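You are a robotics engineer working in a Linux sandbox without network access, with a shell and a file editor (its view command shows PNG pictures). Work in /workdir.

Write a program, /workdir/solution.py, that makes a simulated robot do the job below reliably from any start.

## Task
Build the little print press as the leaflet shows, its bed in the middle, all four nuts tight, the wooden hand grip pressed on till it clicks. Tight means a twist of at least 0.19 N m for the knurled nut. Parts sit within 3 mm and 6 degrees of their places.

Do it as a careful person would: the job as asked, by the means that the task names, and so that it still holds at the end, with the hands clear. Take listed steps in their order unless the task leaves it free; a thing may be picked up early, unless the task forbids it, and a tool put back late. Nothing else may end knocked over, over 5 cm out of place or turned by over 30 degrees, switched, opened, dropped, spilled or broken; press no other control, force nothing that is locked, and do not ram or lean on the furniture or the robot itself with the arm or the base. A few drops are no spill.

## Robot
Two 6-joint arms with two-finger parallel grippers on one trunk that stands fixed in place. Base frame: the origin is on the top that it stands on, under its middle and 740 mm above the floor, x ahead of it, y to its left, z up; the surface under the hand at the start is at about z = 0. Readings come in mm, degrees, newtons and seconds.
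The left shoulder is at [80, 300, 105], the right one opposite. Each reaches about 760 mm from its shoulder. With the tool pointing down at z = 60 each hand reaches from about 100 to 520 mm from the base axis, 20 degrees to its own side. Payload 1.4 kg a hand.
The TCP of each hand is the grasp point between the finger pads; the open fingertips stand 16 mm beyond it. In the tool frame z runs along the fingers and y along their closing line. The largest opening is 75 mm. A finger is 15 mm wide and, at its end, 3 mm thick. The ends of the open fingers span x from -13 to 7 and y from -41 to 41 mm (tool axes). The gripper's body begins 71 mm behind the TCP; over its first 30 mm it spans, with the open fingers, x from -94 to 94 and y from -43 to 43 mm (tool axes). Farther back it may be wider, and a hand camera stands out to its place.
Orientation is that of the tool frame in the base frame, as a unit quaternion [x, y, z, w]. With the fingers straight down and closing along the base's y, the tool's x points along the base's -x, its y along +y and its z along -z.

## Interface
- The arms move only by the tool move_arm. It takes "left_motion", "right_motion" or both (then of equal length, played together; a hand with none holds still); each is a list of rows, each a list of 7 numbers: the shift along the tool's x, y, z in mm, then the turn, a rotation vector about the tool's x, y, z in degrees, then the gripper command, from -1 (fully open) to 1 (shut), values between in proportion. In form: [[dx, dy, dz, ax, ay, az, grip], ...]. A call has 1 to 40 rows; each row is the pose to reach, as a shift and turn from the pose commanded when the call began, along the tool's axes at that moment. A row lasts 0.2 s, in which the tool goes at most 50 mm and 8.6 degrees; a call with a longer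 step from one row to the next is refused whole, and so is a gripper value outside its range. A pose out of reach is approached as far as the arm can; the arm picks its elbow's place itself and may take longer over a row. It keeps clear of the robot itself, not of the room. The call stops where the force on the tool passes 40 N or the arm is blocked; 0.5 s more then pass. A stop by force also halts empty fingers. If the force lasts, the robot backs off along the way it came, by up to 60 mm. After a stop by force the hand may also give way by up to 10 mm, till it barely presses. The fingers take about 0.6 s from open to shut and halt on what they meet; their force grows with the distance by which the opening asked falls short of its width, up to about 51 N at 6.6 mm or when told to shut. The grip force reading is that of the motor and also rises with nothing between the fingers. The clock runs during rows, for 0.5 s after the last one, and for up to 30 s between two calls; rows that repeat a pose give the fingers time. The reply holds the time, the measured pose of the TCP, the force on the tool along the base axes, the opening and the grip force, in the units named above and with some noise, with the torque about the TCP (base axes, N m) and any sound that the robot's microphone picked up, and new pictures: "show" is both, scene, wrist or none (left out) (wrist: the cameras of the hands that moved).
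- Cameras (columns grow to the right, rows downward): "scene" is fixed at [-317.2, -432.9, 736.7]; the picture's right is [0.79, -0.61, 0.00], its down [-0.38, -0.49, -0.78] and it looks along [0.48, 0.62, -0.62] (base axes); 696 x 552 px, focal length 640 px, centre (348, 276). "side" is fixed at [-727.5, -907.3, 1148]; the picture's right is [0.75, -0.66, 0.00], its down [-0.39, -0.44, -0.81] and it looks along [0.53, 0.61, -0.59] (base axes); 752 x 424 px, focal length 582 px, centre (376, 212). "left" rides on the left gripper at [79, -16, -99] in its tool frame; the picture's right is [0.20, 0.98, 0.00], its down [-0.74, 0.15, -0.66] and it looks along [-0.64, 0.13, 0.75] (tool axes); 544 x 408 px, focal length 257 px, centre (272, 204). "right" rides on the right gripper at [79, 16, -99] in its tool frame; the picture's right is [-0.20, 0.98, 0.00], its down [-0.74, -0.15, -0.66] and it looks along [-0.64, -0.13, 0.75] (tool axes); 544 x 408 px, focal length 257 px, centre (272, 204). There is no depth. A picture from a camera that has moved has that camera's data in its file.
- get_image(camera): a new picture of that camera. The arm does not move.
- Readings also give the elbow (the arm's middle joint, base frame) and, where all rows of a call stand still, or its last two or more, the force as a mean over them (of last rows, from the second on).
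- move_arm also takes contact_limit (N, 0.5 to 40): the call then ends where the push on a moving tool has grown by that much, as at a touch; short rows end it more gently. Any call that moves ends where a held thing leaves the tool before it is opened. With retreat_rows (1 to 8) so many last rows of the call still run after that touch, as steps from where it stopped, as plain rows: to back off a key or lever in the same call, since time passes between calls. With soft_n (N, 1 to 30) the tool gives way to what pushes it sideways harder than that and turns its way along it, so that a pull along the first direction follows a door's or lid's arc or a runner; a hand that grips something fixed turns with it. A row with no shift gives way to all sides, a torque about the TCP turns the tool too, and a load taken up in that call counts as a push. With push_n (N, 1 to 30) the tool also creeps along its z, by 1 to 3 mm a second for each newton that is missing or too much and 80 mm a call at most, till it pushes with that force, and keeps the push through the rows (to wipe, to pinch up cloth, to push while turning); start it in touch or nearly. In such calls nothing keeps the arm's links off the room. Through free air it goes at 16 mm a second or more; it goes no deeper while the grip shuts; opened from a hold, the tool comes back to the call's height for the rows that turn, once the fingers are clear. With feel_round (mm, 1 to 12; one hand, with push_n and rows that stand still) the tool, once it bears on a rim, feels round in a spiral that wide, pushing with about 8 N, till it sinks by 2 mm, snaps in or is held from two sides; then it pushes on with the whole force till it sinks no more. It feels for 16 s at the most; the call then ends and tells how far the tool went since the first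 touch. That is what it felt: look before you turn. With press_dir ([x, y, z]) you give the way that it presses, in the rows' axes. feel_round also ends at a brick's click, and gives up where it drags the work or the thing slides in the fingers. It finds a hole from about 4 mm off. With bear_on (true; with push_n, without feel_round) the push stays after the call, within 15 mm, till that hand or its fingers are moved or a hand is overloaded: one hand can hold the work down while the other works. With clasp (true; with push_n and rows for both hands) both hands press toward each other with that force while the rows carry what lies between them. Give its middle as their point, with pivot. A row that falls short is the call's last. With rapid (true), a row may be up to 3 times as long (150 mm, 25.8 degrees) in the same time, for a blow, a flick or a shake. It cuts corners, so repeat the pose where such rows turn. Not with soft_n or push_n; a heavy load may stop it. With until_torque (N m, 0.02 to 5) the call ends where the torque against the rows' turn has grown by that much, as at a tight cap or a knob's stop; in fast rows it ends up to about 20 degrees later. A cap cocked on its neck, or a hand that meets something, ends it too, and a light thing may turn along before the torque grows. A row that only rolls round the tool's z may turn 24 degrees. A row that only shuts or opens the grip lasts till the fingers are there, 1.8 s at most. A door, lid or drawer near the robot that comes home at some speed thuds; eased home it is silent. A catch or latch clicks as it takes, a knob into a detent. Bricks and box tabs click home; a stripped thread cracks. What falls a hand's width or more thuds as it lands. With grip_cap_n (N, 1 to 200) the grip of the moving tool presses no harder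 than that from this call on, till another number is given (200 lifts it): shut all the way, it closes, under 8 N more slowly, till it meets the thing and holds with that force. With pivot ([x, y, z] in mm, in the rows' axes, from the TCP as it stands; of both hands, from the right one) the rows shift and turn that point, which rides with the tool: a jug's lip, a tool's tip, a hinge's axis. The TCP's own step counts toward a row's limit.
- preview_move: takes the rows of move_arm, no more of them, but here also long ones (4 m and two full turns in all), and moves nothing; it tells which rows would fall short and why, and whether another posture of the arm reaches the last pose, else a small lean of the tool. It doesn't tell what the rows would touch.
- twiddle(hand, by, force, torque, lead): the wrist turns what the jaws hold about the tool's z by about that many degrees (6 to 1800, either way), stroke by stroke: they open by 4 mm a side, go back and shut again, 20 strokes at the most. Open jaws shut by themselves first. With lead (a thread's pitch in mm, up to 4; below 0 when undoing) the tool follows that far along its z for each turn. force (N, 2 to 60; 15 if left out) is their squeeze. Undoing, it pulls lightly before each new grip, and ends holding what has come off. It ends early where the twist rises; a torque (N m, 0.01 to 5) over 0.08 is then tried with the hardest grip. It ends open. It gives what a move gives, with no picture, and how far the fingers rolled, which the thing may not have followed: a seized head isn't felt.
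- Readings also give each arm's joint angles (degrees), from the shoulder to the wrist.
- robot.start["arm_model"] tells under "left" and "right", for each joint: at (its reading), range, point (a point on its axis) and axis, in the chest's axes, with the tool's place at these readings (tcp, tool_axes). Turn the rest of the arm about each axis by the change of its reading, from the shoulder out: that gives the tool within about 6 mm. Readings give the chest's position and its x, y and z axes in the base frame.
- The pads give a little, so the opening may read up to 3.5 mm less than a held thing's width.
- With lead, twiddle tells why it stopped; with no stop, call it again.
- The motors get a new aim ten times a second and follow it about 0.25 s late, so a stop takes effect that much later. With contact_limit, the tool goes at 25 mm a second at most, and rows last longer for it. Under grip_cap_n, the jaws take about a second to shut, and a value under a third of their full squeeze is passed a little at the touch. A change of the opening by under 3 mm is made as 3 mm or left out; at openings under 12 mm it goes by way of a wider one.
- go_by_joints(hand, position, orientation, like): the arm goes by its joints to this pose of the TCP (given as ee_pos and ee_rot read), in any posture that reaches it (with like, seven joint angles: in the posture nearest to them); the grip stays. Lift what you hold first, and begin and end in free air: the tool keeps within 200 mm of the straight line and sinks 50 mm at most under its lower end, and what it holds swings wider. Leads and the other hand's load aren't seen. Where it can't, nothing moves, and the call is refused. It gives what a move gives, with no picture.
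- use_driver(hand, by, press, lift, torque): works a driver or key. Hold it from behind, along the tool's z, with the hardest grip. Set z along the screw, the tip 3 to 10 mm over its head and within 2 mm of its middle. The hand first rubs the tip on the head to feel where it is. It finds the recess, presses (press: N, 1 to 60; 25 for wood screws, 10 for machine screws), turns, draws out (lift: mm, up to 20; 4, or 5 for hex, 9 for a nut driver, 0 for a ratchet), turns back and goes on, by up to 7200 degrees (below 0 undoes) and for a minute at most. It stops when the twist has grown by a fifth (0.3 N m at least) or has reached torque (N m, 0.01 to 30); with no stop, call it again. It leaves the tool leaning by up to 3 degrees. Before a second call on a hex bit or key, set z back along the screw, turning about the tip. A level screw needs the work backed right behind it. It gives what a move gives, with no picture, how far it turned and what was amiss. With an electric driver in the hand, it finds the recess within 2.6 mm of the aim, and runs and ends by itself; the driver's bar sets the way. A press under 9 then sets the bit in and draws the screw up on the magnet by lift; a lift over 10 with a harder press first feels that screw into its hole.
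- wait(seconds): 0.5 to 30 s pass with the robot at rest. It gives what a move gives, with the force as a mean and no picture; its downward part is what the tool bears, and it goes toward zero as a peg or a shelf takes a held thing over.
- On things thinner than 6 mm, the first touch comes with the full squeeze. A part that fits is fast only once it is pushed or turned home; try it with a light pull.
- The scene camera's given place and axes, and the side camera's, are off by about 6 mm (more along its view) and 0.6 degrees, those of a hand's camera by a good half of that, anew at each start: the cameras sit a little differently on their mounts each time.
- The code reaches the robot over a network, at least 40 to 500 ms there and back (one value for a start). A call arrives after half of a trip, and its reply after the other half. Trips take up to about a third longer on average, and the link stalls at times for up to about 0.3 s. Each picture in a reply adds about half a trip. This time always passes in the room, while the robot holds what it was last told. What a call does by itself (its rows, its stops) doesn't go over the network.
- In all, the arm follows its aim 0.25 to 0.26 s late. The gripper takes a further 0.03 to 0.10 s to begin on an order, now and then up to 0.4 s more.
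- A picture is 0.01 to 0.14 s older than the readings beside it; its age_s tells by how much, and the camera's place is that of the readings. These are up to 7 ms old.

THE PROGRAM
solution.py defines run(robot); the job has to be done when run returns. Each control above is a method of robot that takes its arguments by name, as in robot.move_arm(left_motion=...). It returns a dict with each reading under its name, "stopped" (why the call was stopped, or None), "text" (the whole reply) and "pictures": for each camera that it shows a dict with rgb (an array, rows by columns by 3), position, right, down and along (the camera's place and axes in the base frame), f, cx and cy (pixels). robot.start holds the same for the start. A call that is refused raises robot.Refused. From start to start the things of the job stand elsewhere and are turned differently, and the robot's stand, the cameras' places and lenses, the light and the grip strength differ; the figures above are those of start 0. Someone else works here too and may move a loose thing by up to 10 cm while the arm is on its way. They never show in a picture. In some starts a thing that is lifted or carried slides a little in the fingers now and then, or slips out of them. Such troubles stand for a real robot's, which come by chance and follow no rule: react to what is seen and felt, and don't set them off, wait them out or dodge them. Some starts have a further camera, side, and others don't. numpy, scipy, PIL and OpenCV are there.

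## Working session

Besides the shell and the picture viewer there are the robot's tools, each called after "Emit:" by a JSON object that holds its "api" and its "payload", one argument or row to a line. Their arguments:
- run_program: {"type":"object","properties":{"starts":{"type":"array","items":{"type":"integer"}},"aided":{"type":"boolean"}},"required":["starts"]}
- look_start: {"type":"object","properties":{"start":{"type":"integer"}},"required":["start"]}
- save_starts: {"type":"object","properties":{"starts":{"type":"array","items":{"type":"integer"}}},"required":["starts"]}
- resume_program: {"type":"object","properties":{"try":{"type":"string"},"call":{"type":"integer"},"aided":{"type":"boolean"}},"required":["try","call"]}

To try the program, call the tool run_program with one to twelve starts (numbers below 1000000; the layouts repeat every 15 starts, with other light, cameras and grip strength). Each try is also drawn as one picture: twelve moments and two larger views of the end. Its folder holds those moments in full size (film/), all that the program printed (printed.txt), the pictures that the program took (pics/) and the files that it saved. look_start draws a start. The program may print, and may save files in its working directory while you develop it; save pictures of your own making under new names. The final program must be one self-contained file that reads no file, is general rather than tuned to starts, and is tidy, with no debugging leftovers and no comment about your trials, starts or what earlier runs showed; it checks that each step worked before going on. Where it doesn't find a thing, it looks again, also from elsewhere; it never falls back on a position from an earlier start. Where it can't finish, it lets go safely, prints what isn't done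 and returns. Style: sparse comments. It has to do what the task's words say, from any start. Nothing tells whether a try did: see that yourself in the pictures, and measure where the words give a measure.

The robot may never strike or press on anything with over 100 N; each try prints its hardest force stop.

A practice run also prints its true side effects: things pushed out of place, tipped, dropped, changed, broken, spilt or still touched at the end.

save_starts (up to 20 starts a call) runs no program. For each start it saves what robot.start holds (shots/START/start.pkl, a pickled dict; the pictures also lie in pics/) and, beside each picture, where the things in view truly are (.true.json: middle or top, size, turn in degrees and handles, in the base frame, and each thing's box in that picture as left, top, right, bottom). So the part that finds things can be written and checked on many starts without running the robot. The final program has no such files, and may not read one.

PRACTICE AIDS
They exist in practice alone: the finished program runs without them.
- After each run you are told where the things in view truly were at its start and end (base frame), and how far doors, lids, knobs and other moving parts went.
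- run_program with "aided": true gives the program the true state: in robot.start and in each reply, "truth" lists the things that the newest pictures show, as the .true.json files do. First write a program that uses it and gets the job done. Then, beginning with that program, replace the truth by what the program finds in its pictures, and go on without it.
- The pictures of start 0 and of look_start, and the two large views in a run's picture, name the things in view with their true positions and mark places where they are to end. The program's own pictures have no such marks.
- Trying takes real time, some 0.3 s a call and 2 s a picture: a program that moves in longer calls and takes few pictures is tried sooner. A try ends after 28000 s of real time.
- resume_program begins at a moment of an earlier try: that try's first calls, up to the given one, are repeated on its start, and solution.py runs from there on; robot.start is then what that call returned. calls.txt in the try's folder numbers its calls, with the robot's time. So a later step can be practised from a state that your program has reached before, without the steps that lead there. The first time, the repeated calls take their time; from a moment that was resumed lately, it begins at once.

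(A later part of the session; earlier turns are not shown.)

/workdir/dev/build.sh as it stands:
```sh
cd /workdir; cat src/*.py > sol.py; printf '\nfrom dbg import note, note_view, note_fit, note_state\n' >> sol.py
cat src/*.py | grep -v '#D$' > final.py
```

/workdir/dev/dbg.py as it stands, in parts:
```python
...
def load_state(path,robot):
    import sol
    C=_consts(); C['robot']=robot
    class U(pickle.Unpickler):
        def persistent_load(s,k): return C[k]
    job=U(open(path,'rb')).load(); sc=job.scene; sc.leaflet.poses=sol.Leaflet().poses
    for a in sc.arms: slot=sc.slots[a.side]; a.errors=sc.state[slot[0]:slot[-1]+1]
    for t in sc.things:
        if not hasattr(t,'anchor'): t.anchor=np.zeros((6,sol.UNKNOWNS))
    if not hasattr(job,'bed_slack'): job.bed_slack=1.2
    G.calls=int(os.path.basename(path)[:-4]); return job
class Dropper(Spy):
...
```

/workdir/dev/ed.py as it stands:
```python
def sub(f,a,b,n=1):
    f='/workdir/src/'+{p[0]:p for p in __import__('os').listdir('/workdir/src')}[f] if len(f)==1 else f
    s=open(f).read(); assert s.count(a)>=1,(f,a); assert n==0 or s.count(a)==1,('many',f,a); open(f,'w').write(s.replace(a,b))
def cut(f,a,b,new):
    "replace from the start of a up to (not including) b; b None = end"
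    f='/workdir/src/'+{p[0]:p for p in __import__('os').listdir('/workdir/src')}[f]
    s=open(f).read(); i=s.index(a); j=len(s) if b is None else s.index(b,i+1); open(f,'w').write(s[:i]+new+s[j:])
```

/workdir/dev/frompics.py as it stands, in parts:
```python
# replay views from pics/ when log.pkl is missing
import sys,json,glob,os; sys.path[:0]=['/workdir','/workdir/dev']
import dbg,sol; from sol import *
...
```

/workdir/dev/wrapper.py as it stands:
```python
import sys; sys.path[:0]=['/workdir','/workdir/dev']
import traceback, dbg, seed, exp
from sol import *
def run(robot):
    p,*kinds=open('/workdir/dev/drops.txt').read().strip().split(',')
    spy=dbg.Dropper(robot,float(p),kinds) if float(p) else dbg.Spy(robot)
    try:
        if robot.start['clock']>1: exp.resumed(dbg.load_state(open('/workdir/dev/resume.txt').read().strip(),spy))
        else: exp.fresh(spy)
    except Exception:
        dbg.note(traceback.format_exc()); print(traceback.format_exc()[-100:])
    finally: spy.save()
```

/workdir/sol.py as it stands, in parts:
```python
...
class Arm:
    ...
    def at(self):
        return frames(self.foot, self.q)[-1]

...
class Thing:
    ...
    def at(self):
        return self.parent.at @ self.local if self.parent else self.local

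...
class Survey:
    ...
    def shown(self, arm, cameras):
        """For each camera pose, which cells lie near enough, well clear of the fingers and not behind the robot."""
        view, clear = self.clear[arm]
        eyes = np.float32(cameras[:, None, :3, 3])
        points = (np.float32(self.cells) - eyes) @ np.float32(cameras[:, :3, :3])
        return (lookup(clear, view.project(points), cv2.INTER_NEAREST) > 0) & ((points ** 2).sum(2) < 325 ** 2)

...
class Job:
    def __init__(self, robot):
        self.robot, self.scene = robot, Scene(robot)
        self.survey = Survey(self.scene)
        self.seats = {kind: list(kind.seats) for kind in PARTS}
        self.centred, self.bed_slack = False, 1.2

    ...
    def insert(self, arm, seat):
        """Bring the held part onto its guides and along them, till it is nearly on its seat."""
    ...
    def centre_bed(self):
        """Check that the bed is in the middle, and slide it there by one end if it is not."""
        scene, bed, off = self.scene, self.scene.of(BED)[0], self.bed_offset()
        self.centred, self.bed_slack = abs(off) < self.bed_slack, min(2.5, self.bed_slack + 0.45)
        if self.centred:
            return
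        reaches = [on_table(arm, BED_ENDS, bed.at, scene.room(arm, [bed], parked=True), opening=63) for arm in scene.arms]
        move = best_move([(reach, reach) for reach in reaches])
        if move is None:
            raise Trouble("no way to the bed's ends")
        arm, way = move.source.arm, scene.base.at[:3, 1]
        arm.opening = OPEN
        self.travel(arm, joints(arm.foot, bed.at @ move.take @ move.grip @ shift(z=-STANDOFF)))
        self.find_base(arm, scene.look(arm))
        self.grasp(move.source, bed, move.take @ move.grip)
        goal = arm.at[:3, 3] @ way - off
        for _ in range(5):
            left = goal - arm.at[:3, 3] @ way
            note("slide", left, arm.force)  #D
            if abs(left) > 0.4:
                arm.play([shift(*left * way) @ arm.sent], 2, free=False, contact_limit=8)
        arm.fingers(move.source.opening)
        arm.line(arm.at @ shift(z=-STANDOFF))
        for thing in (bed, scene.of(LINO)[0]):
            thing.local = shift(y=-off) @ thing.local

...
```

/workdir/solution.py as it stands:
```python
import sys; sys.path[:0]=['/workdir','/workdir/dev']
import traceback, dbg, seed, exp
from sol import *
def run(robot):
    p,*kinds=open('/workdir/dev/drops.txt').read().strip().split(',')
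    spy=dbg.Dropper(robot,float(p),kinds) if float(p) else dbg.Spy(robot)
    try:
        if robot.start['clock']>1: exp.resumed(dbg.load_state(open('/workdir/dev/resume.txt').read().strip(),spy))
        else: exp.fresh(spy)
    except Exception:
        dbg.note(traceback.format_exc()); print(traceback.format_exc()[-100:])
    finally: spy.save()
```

View /workdir/v/a.png

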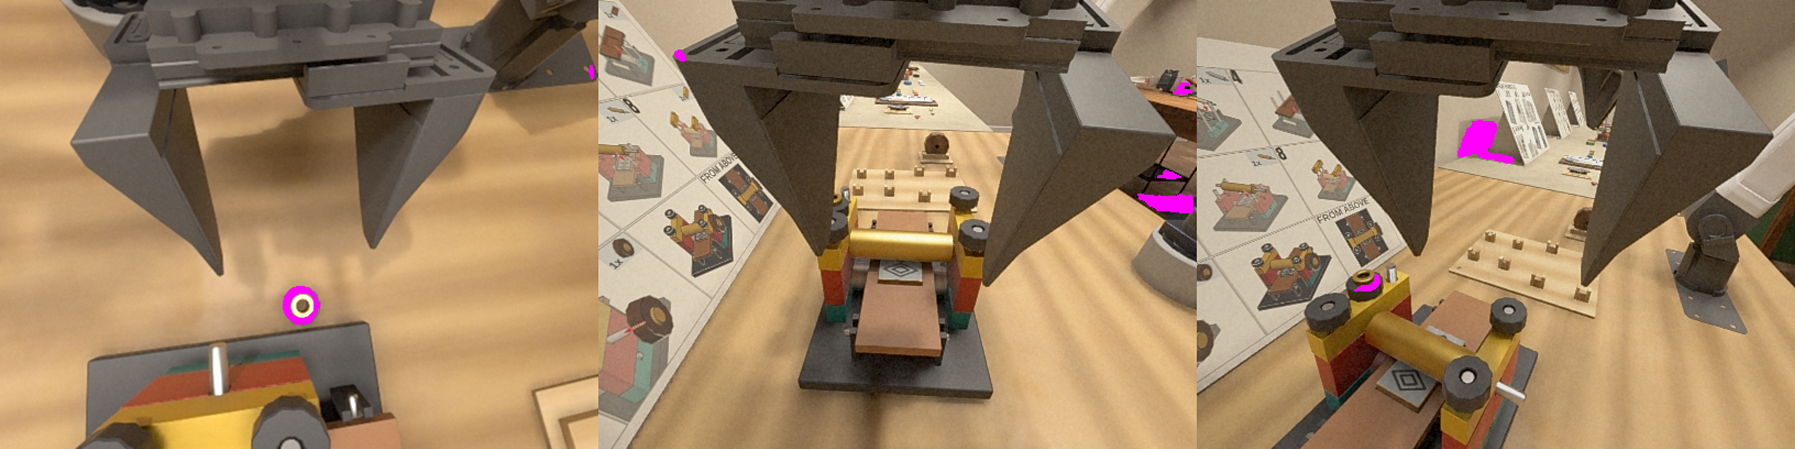

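```bash
cd /workdir && cat > /tmp/e2.py <<'EOF'
import sys; sys.path.insert(0,'/workdir/dev')
from ed import *
sub('h','self.centred, self.bed_slack = False, 1.2','self.centred, self.slides, self.lag = False, [], 1.5')
sub('h','''        self.centred, self.bed_slack = abs(off) < self.bed_slack, min(2.5, self.bed_slack + 0.45)
        if self.centred:
            return
''','''        self.centred = abs(off) < min(2.0, 1.2 + 0.25 * len(self.slides))
        if self.centred:
            return
        # The bed lags behind the soft arm: allow for that as the last slide has shown.
        if self.slides:
            self.lag = np.clip(self.lag + 0.7 * off * np.sign(self.slides[-1]), 0, 4)
''')
sub('h','''        goal = arm.at[:3, 3] @ way - off
''','''        self.slides.append(off)
        goal = arm.at[:3, 3] @ way - off - self.lag * np.sign(off)
''')
sub('/workdir/dev/dbg.py',"    if not hasattr(job,'bed_slack'): job.bed_slack=1.2\n","    if not hasattr(job,'slides'): job.slides,job.lag=[],1.5\n")
EOF
python /tmp/e2.py; sh dev/build.sh; ls shots/0 shots/0/pics; cat shots/0/pics/*scene*.true.json | head -c 1500
```

```text
shots/0:
pics
start.pkl

shots/0/pics:
000_left.json
000_left.png
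000_left.true.json
000_right.json
000_right.png
000_right.true.json
000_scene.json
000_scene.png
000_scene.true.json
000_side.json
000_side.png
000_side.true.json
{"time_s": 0.0, "things": [{"name": "press base", "centre": [228.0, 177.0, 55.0], "size": [140.0, 180.0, 109.0], "yaw": -38.0, "tilt": 0, "foot_top_z": [0.0, 109.0], "box": [343, 247, 430, 345]}, {"name": "short bearing block", "centre": [472.0, 516.0, 11.0], "size": [16.0, 80.0, 22.0], "yaw": -27.0, "tilt": 0, "foot_top_z": [0.0, 22.0], "box": [363, 166, 377, 193]}, {"name": "short bearing block", "centre": [438.0, 357.0, 11.0], "size": [16.0, 80.0, 22.0], "yaw": 109.0, "tilt": 0, "foot_top_z": [0.0, 22.0], "box": [392, 202, 419, 231]}, {"name": "tall bearing block", "centre": [223.0, 540.0, 19.0], "size": [16.0, 80.0, 39.0], "yaw": 27.0, "tilt": 0, "foot_top_z": [0.0, 39.0], "box": [248, 194, 267, 216]}, {"name": "tall bearing block", "centre": [268.0, 354.0, 19.0], "size": [16.0, 80.0, 39.0], "yaw": 97.0, "tilt": 0, "foot_top_z": [0.0, 39.0], "box": [322, 225, 358, 262]}, {"name": "yoke", "centre": [313.0, 669.0, 10.0], "size": [16.0, 80.0, 20.0], "yaw": -159.0, "tilt": 0, "foot_top_z": [0.0, 20.0], "box": [255, 164, 278, 180]}, {"name": "yoke", "centre": [255.0, 443.0, 10.0], "size": [16.0, 80.0, 20.0], "yaw": -19.0, "tilt": 0, "foot_top_z": [0.0, 20.0], "box": [302, 214, 317, 244]}, {"name": "plain steel roller", "centre": [225.0, -15.0, 22.0], "size": [26.0, 26.0, 122.0], "yaw": 90.0, "tilt": 90, "foot_top_z": [9.0, 35.0], "box": [435, 342, 497, 393]}, {"name": "brass drive roller", "centre": [285.0, -25.0, 22.0], "size": [26.0, 26.0, 141.0], "yaw": 90.0, "tilt": 90, "f
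```

```bash
cd /workdir && cat src/a_geom.py src/d_body.py
```

```text
"""Assemble the little print press with two soft arms, guided by the hand cameras."""
import collections
import functools
import itertools
import re

import cv2
import numpy as np
from scipy import ndimage
from scipy.spatial.transform import Rotation


# ---------------------------------------------------------------- geometry (mm, 4x4 poses)

EYE = np.eye(3)
UP = EYE[2]
RNG = np.random.default_rng(0)


def pose(rot=EYE, pos=(0, 0, 0)):
    m = np.eye(4)
    m[:3, :3], m[:3, 3] = rot, pos
    return m


def shift(x=0.0, y=0.0, z=0.0):
    return pose(pos=(x, y, z))


def turn(axis, degrees):
    c, s = np.cos(np.radians(degrees)), np.sin(np.radians(degrees))
    i, j = (axis + 1) % 3, (axis + 2) % 3
    m = np.eye(4)
    m[i, i], m[i, j], m[j, i], m[j, j] = c, -s, s, c
    return m


def flat(x, y, z, yaw):
    return shift(x, y, z) @ turn(2, yaw)


def inv(m):
    return pose(m[:3, :3].T, -m[:3, :3].T @ m[:3, 3])


def carry(m, points):
    return np.asarray(points) @ m[:3, :3].T + m[:3, 3]


def exp6(x):
    return pose(cv2.Rodrigues(np.array(x[3:], float))[0], x[:3])


def log6(m):
    return np.r_[m[:3, 3], Rotation.from_matrix(m[:3, :3]).as_rotvec()]


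def adjoint(m):
    """Takes a small motion from the axes of m into the axes that m is given in."""
    a = np.zeros((6, 6))
    a[:3, :3] = a[3:, 3:] = m[:3, :3]
    a[:3, 3:] = np.cross(EYE, m[:3, 3]) @ m[:3, :3]
    return a


def spread(mm, degrees):
    return np.diag(np.r_[np.broadcast_to(mm, 3), np.radians(np.broadcast_to(degrees, 3))] ** 2)


def apart(a, b):
    x = log6(inv(a) @ b)
    return np.linalg.norm(x[:3]), np.degrees(np.linalg.norm(x[3:]))


def between(a, b, mm, degrees):
    """Poses on the straight way from a to b, without a."""
    x = log6(inv(a) @ b)
    n = int(max(1, np.ceil(np.linalg.norm(x[:3]) / mm), np.ceil(np.degrees(np.linalg.norm(x[3:])) / degrees)))
    return [a @ exp6(x * i / n) for i in range(1, n + 1)]


def heading(m):
    return np.degrees(np.arctan2(m[1, 0], m[0, 0]))


def wrap(degrees, period=360):
    return (degrees + period / 2) % period - period / 2


DOWN = turn(1, 180)


def pointing(yaw, pitch=0.0, lean=0.0):
    """The tool's attitude: camera behind, looking along yaw, fingers pitched forward and leant aside."""
    return turn(2, yaw) @ turn(0, lean) @ turn(1, -pitch) @ DOWN


class Shape:
    """Boxes and rods along the axes, with the edges that a camera can find on them, and twins: points that look alike."""

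    def __init__(self, colour=None, rough=0.0):
        self.colour, self.rough, self.twins = colour, rough, np.zeros((0, 3))
        self.centres, self.halves, self.axes = np.zeros((0, 3)), np.zeros((0, 3)), np.zeros((0, 3))
        self.painted = np.zeros(0, bool)
        self.lines, self.limbs = [], []

    def solid(self, centre, half, axis=None, painted=True):
        self.centres, self.halves = np.vstack([self.centres, centre]), np.vstack([self.halves, half])
        self.axes = np.vstack([self.axes, np.zeros(3) if axis is None else EYE[axis]])
        self.painted = np.r_[self.painted, painted]
        return self

    def line(self, p, q, step=3.0):
        p, d = np.array(p, float), np.subtract(q, p)
        n = max(1, int(np.linalg.norm(d) / step))
        self.lines.append((p + np.outer(np.arange(n) + 0.5, d / n), np.tile(d / np.linalg.norm(d), (n, 1)), np.zeros((n, 3))))
        return self

    def loop(self, corners, step=3.0):
        for p, q in zip(corners, np.roll(corners, -1, 0)):
            self.line(p, q, step)
        return self

    def ring(self, centre, axis, radius, n=14):
        a = (np.arange(n)[:, None] + 0.5) * 2 * np.pi / n
        u, v = EYE[(axis + 1) % 3], EYE[(axis + 2) % 3]
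        self.lines.append((centre + radius * (np.cos(a) * u + np.sin(a) * v), np.cos(a) * v - np.sin(a) * u, np.zeros((n, 3))))
        return self

    def prism(self, outline, half_width, step=3.0):
        """Edges of an outline in x and z, drawn out along y."""
        for y in (-half_width, half_width):
            self.loop([(x, y, z) for x, z in outline], step)
        for x, z in outline:
            self.line((x, -half_width, z), (x, half_width, z), step * 0.7)
        return self

    def slab(self, half_x, half_y, bottom, top, step=3.0):
        self.solid((0, 0, (bottom + top) / 2), (half_x, half_y, (top - bottom) / 2))
        return self.prism([(-half_x, bottom), (half_x, bottom), (half_x, top), (-half_x, top)], half_y, step)

    def rod(self, centre, axis, radius, low, high, step=3.0, painted=True):
        middle = np.array(centre, float) + EYE[axis] * (low + high) / 2
        self.solid(middle, np.where(EYE[axis] > 0, (high - low) / 2, radius), axis, painted)
        n = max(1, int((high - low) / step))
        self.limbs.append((middle, axis, radius, ((np.arange(n) + 0.5) / n - 0.5) * (high - low)))
        return self

    def edges(self, eye):
        """Points on the edges, their directions, the way out for those on a rod's side, and each edge's number."""
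        lines = list(self.lines)
        for middle, axis, radius, along in self.limbs:
            out = (eye - middle) * (1 - EYE[axis])
            k = min(1.0, radius / np.linalg.norm(out))
            out /= np.linalg.norm(out)
            for side in (1, -1):
                rim = np.tile(k * out + side * np.sqrt(1 - k * k) * np.cross(EYE[axis], out), (len(along), 1))
                lines.append((middle + radius * rim + np.outer(along, EYE[axis]), np.tile(EYE[axis], (len(along), 1)), rim))
        numbers = np.repeat(np.arange(len(lines)), [len(line[0]) for line in lines])
        return *map(np.vstack, zip(*lines)), numbers

    def entry(self, eye, points, grow=0.0):
        """For each solid and ray from eye to a point (reached at 1): where the ray goes in."""
        d = points - eye
        d = np.where(np.abs(d) < 1e-9, 1e-9, d)[None]
        o, half = (eye - self.centres)[:, None], self.halves[:, None] + grow
        a, b = (-half - o) / d, (half - o) / d
        near, far = np.minimum(a, b).max(2), np.maximum(a, b).min(2)
        rods = self.axes.any(1)
        if rods.any():
            across = 1 - self.axes[rods][:, None]
            dd, od = (d * d * across).sum(2), (o[rods] * d * across).sum(2)
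            root = od * od - dd * ((o[rods] ** 2 * across).sum(2) - (half[rods] * across).max(2) ** 2)
            width = np.sqrt(np.maximum(root, 0))
            near[rods] = np.where(root > 0, np.maximum(near[rods], (-od - width) / dd), np.inf)
            far[rods] = np.minimum(far[rods], (width - od) / dd)
        return np.where((near < far) & (far > 0), near, np.inf)

    def distance(self, points):
        d = np.abs(points[None] - self.centres[:, None])
        q = d - self.halves[:, None]
        rods = self.axes.any(1)
        if rods.any():
            axes, half = self.axes[rods][:, None], self.halves[rods][:, None]
            radial = np.sqrt((d[rods] ** 2 * (1 - axes)).sum(2)) - (half * (1 - axes)).max(2)
            q[rods] = np.stack([radial, (q[rods] * axes).sum(2), np.full_like(radial, -1e3)], 2)
        return (np.sqrt((np.maximum(q, 0) ** 2).sum(2)) + np.minimum(q.max(2), 0)).min(0)

    def moved(self, m):
        """A copy, turned by right angles and shifted."""
        shape, rot = Shape(self.colour, self.rough), m[:3, :3].round()
        shape.centres, shape.twins, shape.painted = carry(m, self.centres), carry(m, self.twins), self.painted
        shape.halves, shape.axes = self.halves @ np.abs(rot.T), self.axes @ np.abs(rot.T)
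        shape.lines = [(carry(m, points), tangents @ rot.T, outs) for points, tangents, outs in self.lines]
        shape.limbs = [(carry(m, middle), np.abs(rot[:, axis]).argmax(), *rest) for middle, axis, *rest in self.limbs]
        return shape

    def cages(self):
        """For each solid, points that span it."""
        box = np.array(list(itertools.product((1, -1), repeat=3)))
        drum = np.array([(z, np.cos(a), np.sin(a)) for z in (1, -1) for a in np.radians(np.arange(0, 360, 30))])
        return [centre + half * (np.roll(drum, axis.argmax(), 1) if axis.any() else box)
                for centre, half, axis in zip(self.centres, self.halves, self.axes)]

    def bounds(self):
        return (self.centres - self.halves).min(0), (self.centres + self.halves).max(0)

    def corners(self):
        return np.array(list(itertools.product(*np.transpose(self.bounds()))))

    def core(self):
        """Points spread through the painted solids."""
        points = RNG.uniform(*self.bounds(), (6000, 3))
        paint = Shape()
        for i in np.flatnonzero(self.painted):
            paint.solid(self.centres[i], self.halves[i], self.axes[i].argmax() if self.axes[i].any() else None)
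        return points[paint.distance(points) < 0][:400]

    def hull(self):
        """Points on the outside, for clearance checks."""
        points = np.vstack([self.edges(eye)[0] for eye in ((500, 900, 0), (-500, 0, 900))])[::2]
        return np.c_[points, np.zeros(len(points))]


# ---------------------------------------------------------------- the arms' build

LINKS = ((20, 0, 0), (0, 0, 264), (245, 0, 60), (74, 0, 0), (0, 0, 0), (166.3, 0, -44))
JOINT_AXES = (2, 1, 1, 1, 2, 0)
LOW, HIGH = np.array([-173, -88, -88, -88, -88, -118]), np.array([148, 118, 85, 88, 88, 118])
OPEN = 75.0
# The four middle joints with the hand drawn up, and drawn in.
TUCKS = ((-8, -8, 75, 0), (-42, 26, 80, 0))
# A finger's cross-sections: z, front x, back x, thickness.
FINGER = np.array([(16, 7.5, -5, 3), (2, 7.5, -17.3, 5), (-7, 7.5, -23.3, 6.5), (-31, 8, -41, 15.2),
                   (-53, 9, -67, 25), (-63, 10, -90, 25)])
# The balls by which the robot itself reckons a finger.
FINGER_GUARDS = np.array([(2, 3, 2, 13), (0, 17, -52, 17), (-33, -12, -53, 45)])
# Balls round the arm: the joint that carries each, its centre and its radius.
LINK_BALLS = ((1, (0, 0, 190), 38), (2, (0, 0, 0), 50), (2, (55, 0, 55), 48), (2, (120, 0, 60), 38), (2, (185, 0, 60), 38),
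              (3, (0, 0, 0), 46), (3, (40, 0, 40), 36), (3, (74, 0, 55), 38), (3, (74, 0, 0), 38))


def frames(foot, q):
    """The frame of each joint, and last that of the tool."""
    m, out = shift(*foot), []
    for axis, angle, link in zip(JOINT_AXES, q, LINKS):
        m = m @ turn(axis, angle)
        out.append(m)
        m = m @ shift(*link)
    return out + [m @ turn(1, 90)]


def joints(foot, tool):
    """The joint angles for tool poses; a pose out of reach gets a stretched elbow."""
    wrist = tool[..., :3, :] @ (-44, 0, -166.3, 1) - foot
    swing = np.arctan2(wrist[..., 1], wrist[..., 0])
    c, s = np.cos(swing)[..., None], np.sin(swing)[..., None]
    ahead, aside = c * tool[..., 0, :] + s * tool[..., 1, :], c * tool[..., 1, :] - s * tool[..., 0, :]
    pitch = np.arctan2(-tool[..., 2, 2], ahead[..., 2])
    out = np.hypot(wrist[..., 0], wrist[..., 1]) - 20 - 74 * np.cos(pitch)
    up, fore = wrist[..., 2] + 74 * np.sin(pitch), np.hypot(245, 60)
    bend = np.arccos(np.clip((out ** 2 + up ** 2 - 264 ** 2 - fore ** 2) / (2 * 264 * fore), -1, 1))
    shoulder = np.arctan2(out, up) - np.arctan2(fore * np.sin(bend), 264 + fore * np.cos(bend))
    elbow = bend - np.arctan2(245, 60)
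    return np.degrees(np.stack([swing, shoulder, elbow, pitch - shoulder - elbow, np.arcsin(np.clip(aside[..., 2], -1, 1)),
                                np.arctan2(aside[..., 0], aside[..., 1])], -1))


def leeway(foot, q):
    """Degrees left to the nearest joint limit, or to a nearly stretched elbow."""
    q = q * (np.sign(foot[1]), 1, 1, 1, 1, 1)
    return np.minimum(np.minimum(q - LOW, HIGH - q).min(-1), (q[..., 2] + 56) / 2)


def jacobian(chain):
    """The tool's motion in its own axes for a degree of each joint."""
    back = inv(chain[-1])
    return np.radians(np.transpose([adjoint(back @ m)[:, 3 + axis] for m, axis in zip(chain, JOINT_AXES)]))


def gravity_load(chain):
    """Rough torque of the arm's weight on the shoulder, elbow and first two wrist joints (N m)."""
    at = [m[:3, 3] for m in chain]
    masses = (((at[1] + at[2]) / 2, 10), ((at[2] + at[3]) / 2, 10), (at[4], 7), (carry(chain[6], (-35, 0, -90)), 8))
    return np.array([np.cross(sum((p - at[j]) * weight for p, weight in masses[j - 1:]), -UP) @ chain[j][:3, JOINT_AXES[j]]
                     for j in range(1, 5)]) / 1000


def finger_points():
    points = []
    for z in np.linspace(16, -63, 18):
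        front, back, thick = (np.interp(-z, -FINGER[:, 0], FINGER[:, i]) for i in (1, 2, 3))
        points += [(x, y, z, 0) for x in np.linspace(back, front, int((front - back) / 5) + 2) for y in (0, thick)]
        points += [(x, y, z, 0) for y in np.linspace(0, thick, int(thick / 5) + 2)[1:-1] for x in (back, front)]
    return np.array(points)


FINGER_POINTS = finger_points()
PALM = np.array([(x, y, z, 6) for x in np.linspace(-87, 4, 12) for y in np.linspace(-44, 44, 12) for z in (-69, -82)
                 if z == -69 or abs(y) == 44 or x in (-87, 4)])


def housing_balls(sign):
    """The gripper's motor, the camera and its stick."""
    return np.array([(-44, 0, -105, 36), (-44, 0, -140, 36), (5, -8 * sign, -125, 16), (30, -11 * sign, -120, 14),
                     (55, -14 * sign, -115, 14), (85, -17 * sign, -107, 25)], float)


Hand = collections.namedtuple("Hand", "balls guards")
MIRROR = (1, -1, 1, 1)


def hand_balls(sign, gap):
    finger, guard = FINGER_POINTS + (0, gap / 2, 0, 0), FINGER_GUARDS + (0, gap / 2, 0, 0)
    return Hand(np.vstack([finger, finger * MIRROR, PALM, housing_balls(sign)]),
                np.vstack([guard, guard * MIRROR, (85, -19 * sign, -110, 23)]))


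def guard_gap(foot, q, guards):
    """About how far a hand is from where the robot halts it, short of its own feet and upper arm."""
    chain = frames(foot, q)
    points, other = carry(chain[-1], guards[:, :3]), foot * (1, -1, 1)
    starts = np.array([carry(chain[1], (-9, 0, -16)), carry(chain[0], (8, 0, -1)), other, foot - (0, 67, 67), other - (0, 67, 67)])
    runs = np.array([280 * chain[1][:3, 2], UP, UP, (0, 134, 0), (0, 134, 0)])
    off = points[:, None] - starts
    off -= np.clip((off * runs).sum(2) / (runs ** 2).sum(1), 0, 1)[..., None] * runs
    return (np.linalg.norm(off, axis=2) - (40, 48, 55, 38, 38) - guards[:, 3:]).min()


def hand_shape(sign, gap):
    shape = Shape().solid((-41.5, 0, -75.5), (51.5, 50, 12.5))
    for side, z in itertools.product((1, -1), (-60, -52, -44, -36, -28, -20, -12, -4, 4, 12)):
        front, back, thick = (np.interp(2 - z, -FINGER[:, 0], FINGER[:, i]) for i in (1, 2, 3))
        shape.solid(((front + back) / 2, side * (gap + thick) / 2, z), ((front - back) / 2, thick / 2, 4))
    for *centre, radius in housing_balls(sign):
        shape.solid(centre, (radius,) * 3, 2)
    return shape


def link_balls(chain):
    return np.array([(*carry(chain[j], centre), radius) for j, centre, radius in LINK_BALLS])


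def placed(m, balls):
    return np.c_[carry(m, balls[:, :3]), balls[:, 3]]


def finger_outline():
    """The open fingers' outline as the hand camera sees it."""
    shape = Shape().solid((0, 0, -80), (30, 40, 1))
    for side in (1, -1):
        inner = [(x, side * OPEN / 2, z) for x, z in ((7, 16), (-4.8, 16), (-17.3, 2), (-23.3, -7), (-37.3, -27))]
        outer = [(7, side * (OPEN / 2 + y), z) for y, z in ((0, 16), (2.55, 16), (6.35, -7), (15.1, -31))]
        for corners in (inner, outer):
            for p, q in zip(corners, corners[1:]):
                shape.line(p, q, 1.4)
    return shape


FINGERS = Kind("fingers", finger_outline())


def trunk_shape(feet):
    shape = Shape().solid((0, 0, 30), (58, 58, 30), 2).solid((-10, 0, 400), (42, 42, 400), 2)
    for x, y, z in feet:
        shape.solid((x, y, 32), (42, 42, 32), 2).solid((x + 8, y, z), (52, 52, 45), 2).solid((x, y, 2), (40, 102, 2))
    return shape


class Room:
    """What one arm has to keep clear of."""

    FAR = 36.0

    def __init__(self, arm, obstacles, left_edge):
        self.arm, self.left_edge, self.offset = arm, left_edge, arm.q - arm.read_q
        self.obstacles = [(shape, inv(at)) for shape, at in obstacles]
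        boxes = np.array([carry(at, shape.corners()) for shape, at in obstacles])
        self.lows, self.highs = boxes.min(1), boxes.max(1)

    def gaps_to(self, balls):
        points, radii = balls[:, :3], balls[:, 3]
        low, high = points - (radii + self.FAR)[:, None], points + (radii + self.FAR)[:, None]
        gaps = np.full(len(self.obstacles), self.FAR)
        for i in np.flatnonzero(((self.lows < high.max(0)) & (self.highs > low.min(0))).all(1)):
            near = ((high > self.lows[i]) & (low < self.highs[i])).all(1)
            if near.any():
                shape, back = self.obstacles[i]
                gaps[i] = min(self.FAR, (shape.distance(carry(back, points[near])) - radii[near]).min())
        return gaps

    def gaps(self, q, hand):
        """The arm's distance from the table, the wall, itself and each obstacle."""
        chain = frames(self.arm.foot, q)
        balls, links = placed(chain[-1], hand.balls), link_balls(chain)
        both = np.vstack([balls, links])
        own = carry(inv(chain[1]), balls[:, :3])
        own[:, 2] -= np.clip(own[:, 2], 0, 264)
        own = (np.linalg.norm(own, axis=1) - balls[:, 3]).min() - 40
        own = min(own, (guard_gap(self.arm.foot, q - self.offset, hand.guards) + 2) / 2.3)
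        # The gap to its own body is known well, so it needs less to spare.
        bounds = (both[:, 2] - both[:, 3]).min(), self.left_edge - (both[:, 1] + both[:, 3]).max(), own + 3 * max(0, own - 5)
        return np.concatenate([bounds, np.minimum(self.gaps_to(balls), self.gaps_to(links))])

    def clearance(self, q, hand):
        return self.gaps(q, hand).min()

    def routes(self, start, goal, hand):
        """Clear ways from start to goal, each as the joint angles to pass."""
        foot, ends = self.arm.foot, []
        # Near its ends a way may be as tight as they are, but overlap only what they overlap.
        for q in (start, goal):
            gaps = self.gaps(q, hand)
            ends.append((frames(foot, q)[-1][:3, 3], np.minimum(gaps, max(gaps.min(), 0)) - 1.5))

        def clear(a, b, margin=10):
            length, t = np.radians(np.abs(b - a)) @ (480, 450, 400, 260, 190, 110) + 1, 0.0
            while t < 1:
                q = a + t * (b - a)
                tcp = frames(foot, q)[-1][:3, 3]
                needed = np.minimum(*(gaps + 0.2 * np.linalg.norm(tcp - p) for p, gaps in ends))
                spare = (self.gaps(q, hand) - np.minimum(margin, needed)).min()
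                if spare < 0:
                    return False
                t += (spare + 9) / length
            return True

        def tucked(q, share, tuck):
            return q + share * (np.r_[q[0], tuck, q[5]] - q)

        def allowed(q):
            return leeway(foot, q) >= min(4, leeway(foot, start), leeway(foot, goal))

        shares = sorted(itertools.product((0, 0.2, 0.45, 0.7, 1), repeat=2), key=sum)
        for margin, tuck, (a, b) in itertools.product((16, 10), TUCKS, shares):
            stops = [start, tucked(start, a, tuck), tucked(goal, b, tuck), goal]
            if all(map(allowed, stops)) and all(clear(p, q, margin) for p, q in zip(stops, stops[1:]) if np.any(p != q)):
                yield stops
        # Else grow a tree of ways from each end till the two meet.
        trees = [[start]], [[goal]]
        for step in range(700):
            near, far = trees[step % 2], trees[1 - step % 2]
            way = near[RNG.integers(len(near))]
            if RNG.random() < 0.4:
                q = joints(foot, shift(*RNG.normal((0, 0, 40), 22)) @ frames(foot, way[-1])[-1])
            else:
                q = tucked(way[-1], RNG.random() / 2, TUCKS[RNG.integers(2)]) + RNG.normal(0, (14, 10, 10, 8, 12, 22)) * RNG.random()
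            if allowed(q) and clear(way[-1], q):
                near.append(way + [q])
                rest = min(far, key=lambda other: np.abs(other[-1] - q).max() + RNG.uniform(0, 30))
                if clear(q, rest[-1]):
                    stops = near[-1] + rest[::-1]
                    yield stops[::-1] if step % 2 else stops
```

```bash
cd /workdir && sh dev/build.sh && python dev/lint.py final.py | grep undef; cp final.py solution.py && python -c "import solution"
```

```text
(no output)
```

Emit:
{"api": "run_program", "payload": {
  "starts": [140,141]
}}

```text
start 140: the program ran to its end; ended at 1825 s after 1075 calls; force stops 0; side effects: none; picture: runs/040_start140/film.png
truly, at the start (base frame, mm): press base middle [295.0, 100.0, 55.0], turned -90.0 degrees; short bearing block middle [385.0, -18.0, 11.0], turned 68.0 degrees; short bearing block middle [95.0, 426.0, 11.0], turned -103.0 degrees; tall bearing block middle [228.0, 282.0, 19.0], turned -84.0 degrees; tall bearing block middle [239.0, 397.0, 19.0], turned 98.0 degrees; yoke middle [275.0, 235.0, 10.0], turned -96.0 degrees; yoke middle [166.0, 526.0, 10.0], turned 59.0 degrees; plain steel roller middle [225.0, -115.0, 22.0], turned 90.0 degrees; brass drive roller middle [285.0, -125.0, 22.0], turned 90.0 degrees; white guide roller middle [323.0, -110.0, 11.0], turned 96.0 degrees; white guide roller middle [363.0, -112.0, 11.0], turned -175.0 degrees; press bed middle [370.0, 410.0, 17.0], turned 0.0 degrees; lino block middle [359.0, 262.0, 4.0], turned 176.0 degrees; knurled nut middle [321.0, -261.0, 8.0], turned 162.0 degrees; knurled nut middle [474.0, -99.0, 8.0], turned -21.0 degrees; knurled nut middle [179.0, -348.0, 8.0], turned -96.0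 degrees
truly, at the end (base frame, mm): press base middle [295.0, 100.0, 55.0], turned -90.0 degrees; short bearing block middle [295.0, 153.0, 25.0], turned 90.0 degrees; short bearing block middle [295.0, 48.0, 25.0], turned -90.0 degrees; tall bearing block middle [296.0, 47.0, 55.0], turned -90.0 degrees; tall bearing block middle [296.0, 152.0, 55.0], turned 90.0 degrees; yoke middle [295.0, 152.0, 85.0], turned -91.0 degrees; yoke middle [295.0, 48.0, 85.0], turned -91.0 degrees; plain steel roller middle [295.0, 100.0, 31.0], turned 125.0 degrees; brass drive roller middle [296.0, 91.0, 70.0], turned 106.0 degrees; white guide roller middle [360.0, 99.0, 38.0], turned 180.0 degrees; white guide roller middle [230.0, 101.0, 39.0], turned 0.0 degrees; press bed middle [296.0, 101.0, 48.0], turned -90.0 degrees; lino block middle [296.0, 101.0, 53.0], turned -90.0 degrees; knurled nut middle [267.0, 48.0, 102.0], turned -159.0 degrees; knurled nut middle [267.0, 152.0, 102.0], turned 20.0 degrees; knurled nut middle [323.0, 152.0, 102.0], turned 101.0 degrees
Trouble: the arm's own body is in the way to the short bearing block.
The press is built.

start 141: the program ran to its end; ended at 1672 s after 1173 calls; force stops 0; side effects: none; picture: runs/040_start141/film.png
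truly, at the start (base frame, mm): press base middle [201.0, 27.0, 55.0], turned -111.0 degrees; short bearing block middle [141.0, -127.0, 11.0], turned 76.0 degrees; short bearing block middle [233.0, 372.0, 11.0], turned -22.0 degrees; tall bearing block middle [154.0, 366.0, 19.0], turned 142.0 degrees; tall bearing block middle [249.0, 224.0, 19.0], turned -63.0 degrees; yoke middle [381.0, 139.0, 10.0], turned -120.0 degrees; yoke middle [79.0, 445.0, 10.0], turned -119.0 degrees; plain steel roller middle [225.0, -215.0, 22.0], turned 90.0 degrees; brass drive roller middle [285.0, -225.0, 22.0], turned 90.0 degrees; white guide roller middle [340.0, -215.0, 21.0], turned 90.0 degrees; white guide roller middle [374.0, -235.0, 11.0], turned 169.0 degrees; press bed middle [365.0, 305.0, 17.0], turned 0.0 degrees; lino block middle [385.0, -75.0, 4.0], turned 3.0 degrees; knurled nut middle [442.0, -84.0, 8.0], turned 164.0 degrees; knurled nut middle [383.0, -440.0, 8.0], turned -120.0 degrees; knurled nut middle [308.0, -330.0, 8.0], turned 79.0 degrees
truly, at the end (base frame, mm): press base middle [201.0, 27.0, 55.0], turned -111.0 degrees; short bearing block middle [182.0, -22.0, 25.0], turned 69.0 degrees; short bearing block middle [220.0, 76.0, 25.0], turned -112.0 degrees; tall bearing block middle [181.0, -22.0, 55.0], turned -111.0 degrees; tall bearing block middle [219.0, 76.0, 55.0], turned -112.0 degrees; yoke middle [219.0, 76.0, 85.0], turned 69.0 degrees; yoke middle [182.0, -22.0, 85.0], turned 68.0 degrees; plain steel roller middle [201.0, 28.0, 31.0], turned 133.0 degrees; brass drive roller middle [197.0, 19.0, 70.0], turned 152.0 degrees; white guide roller middle [140.0, 52.0, 39.0], turned -21.0 degrees; white guide roller middle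 [261.0, 4.0, 38.0], turned -21.0 degrees; press bed middle [200.0, 28.0, 48.0], turned -111.0 degrees; lino block middle [200.0, 29.0, 53.0], turned 69.0 degrees; knurled nut middle [208.0, -31.0, 102.0], turned -162.0 degrees; knurled nut middle [246.0, 65.0, 102.0], turned -102.0 degrees; knurled nut middle [193.0, 86.0, 102.0], turned 118.0 degrees
Trouble: the yoke has slipped.
The press is built.
```

```bash
cd /workdir && cp final.py final_040.py && rm -rf src_040 && cp -r src src_040 && cp dev/wrapper.py solution.py
```

```text
(no output)
```

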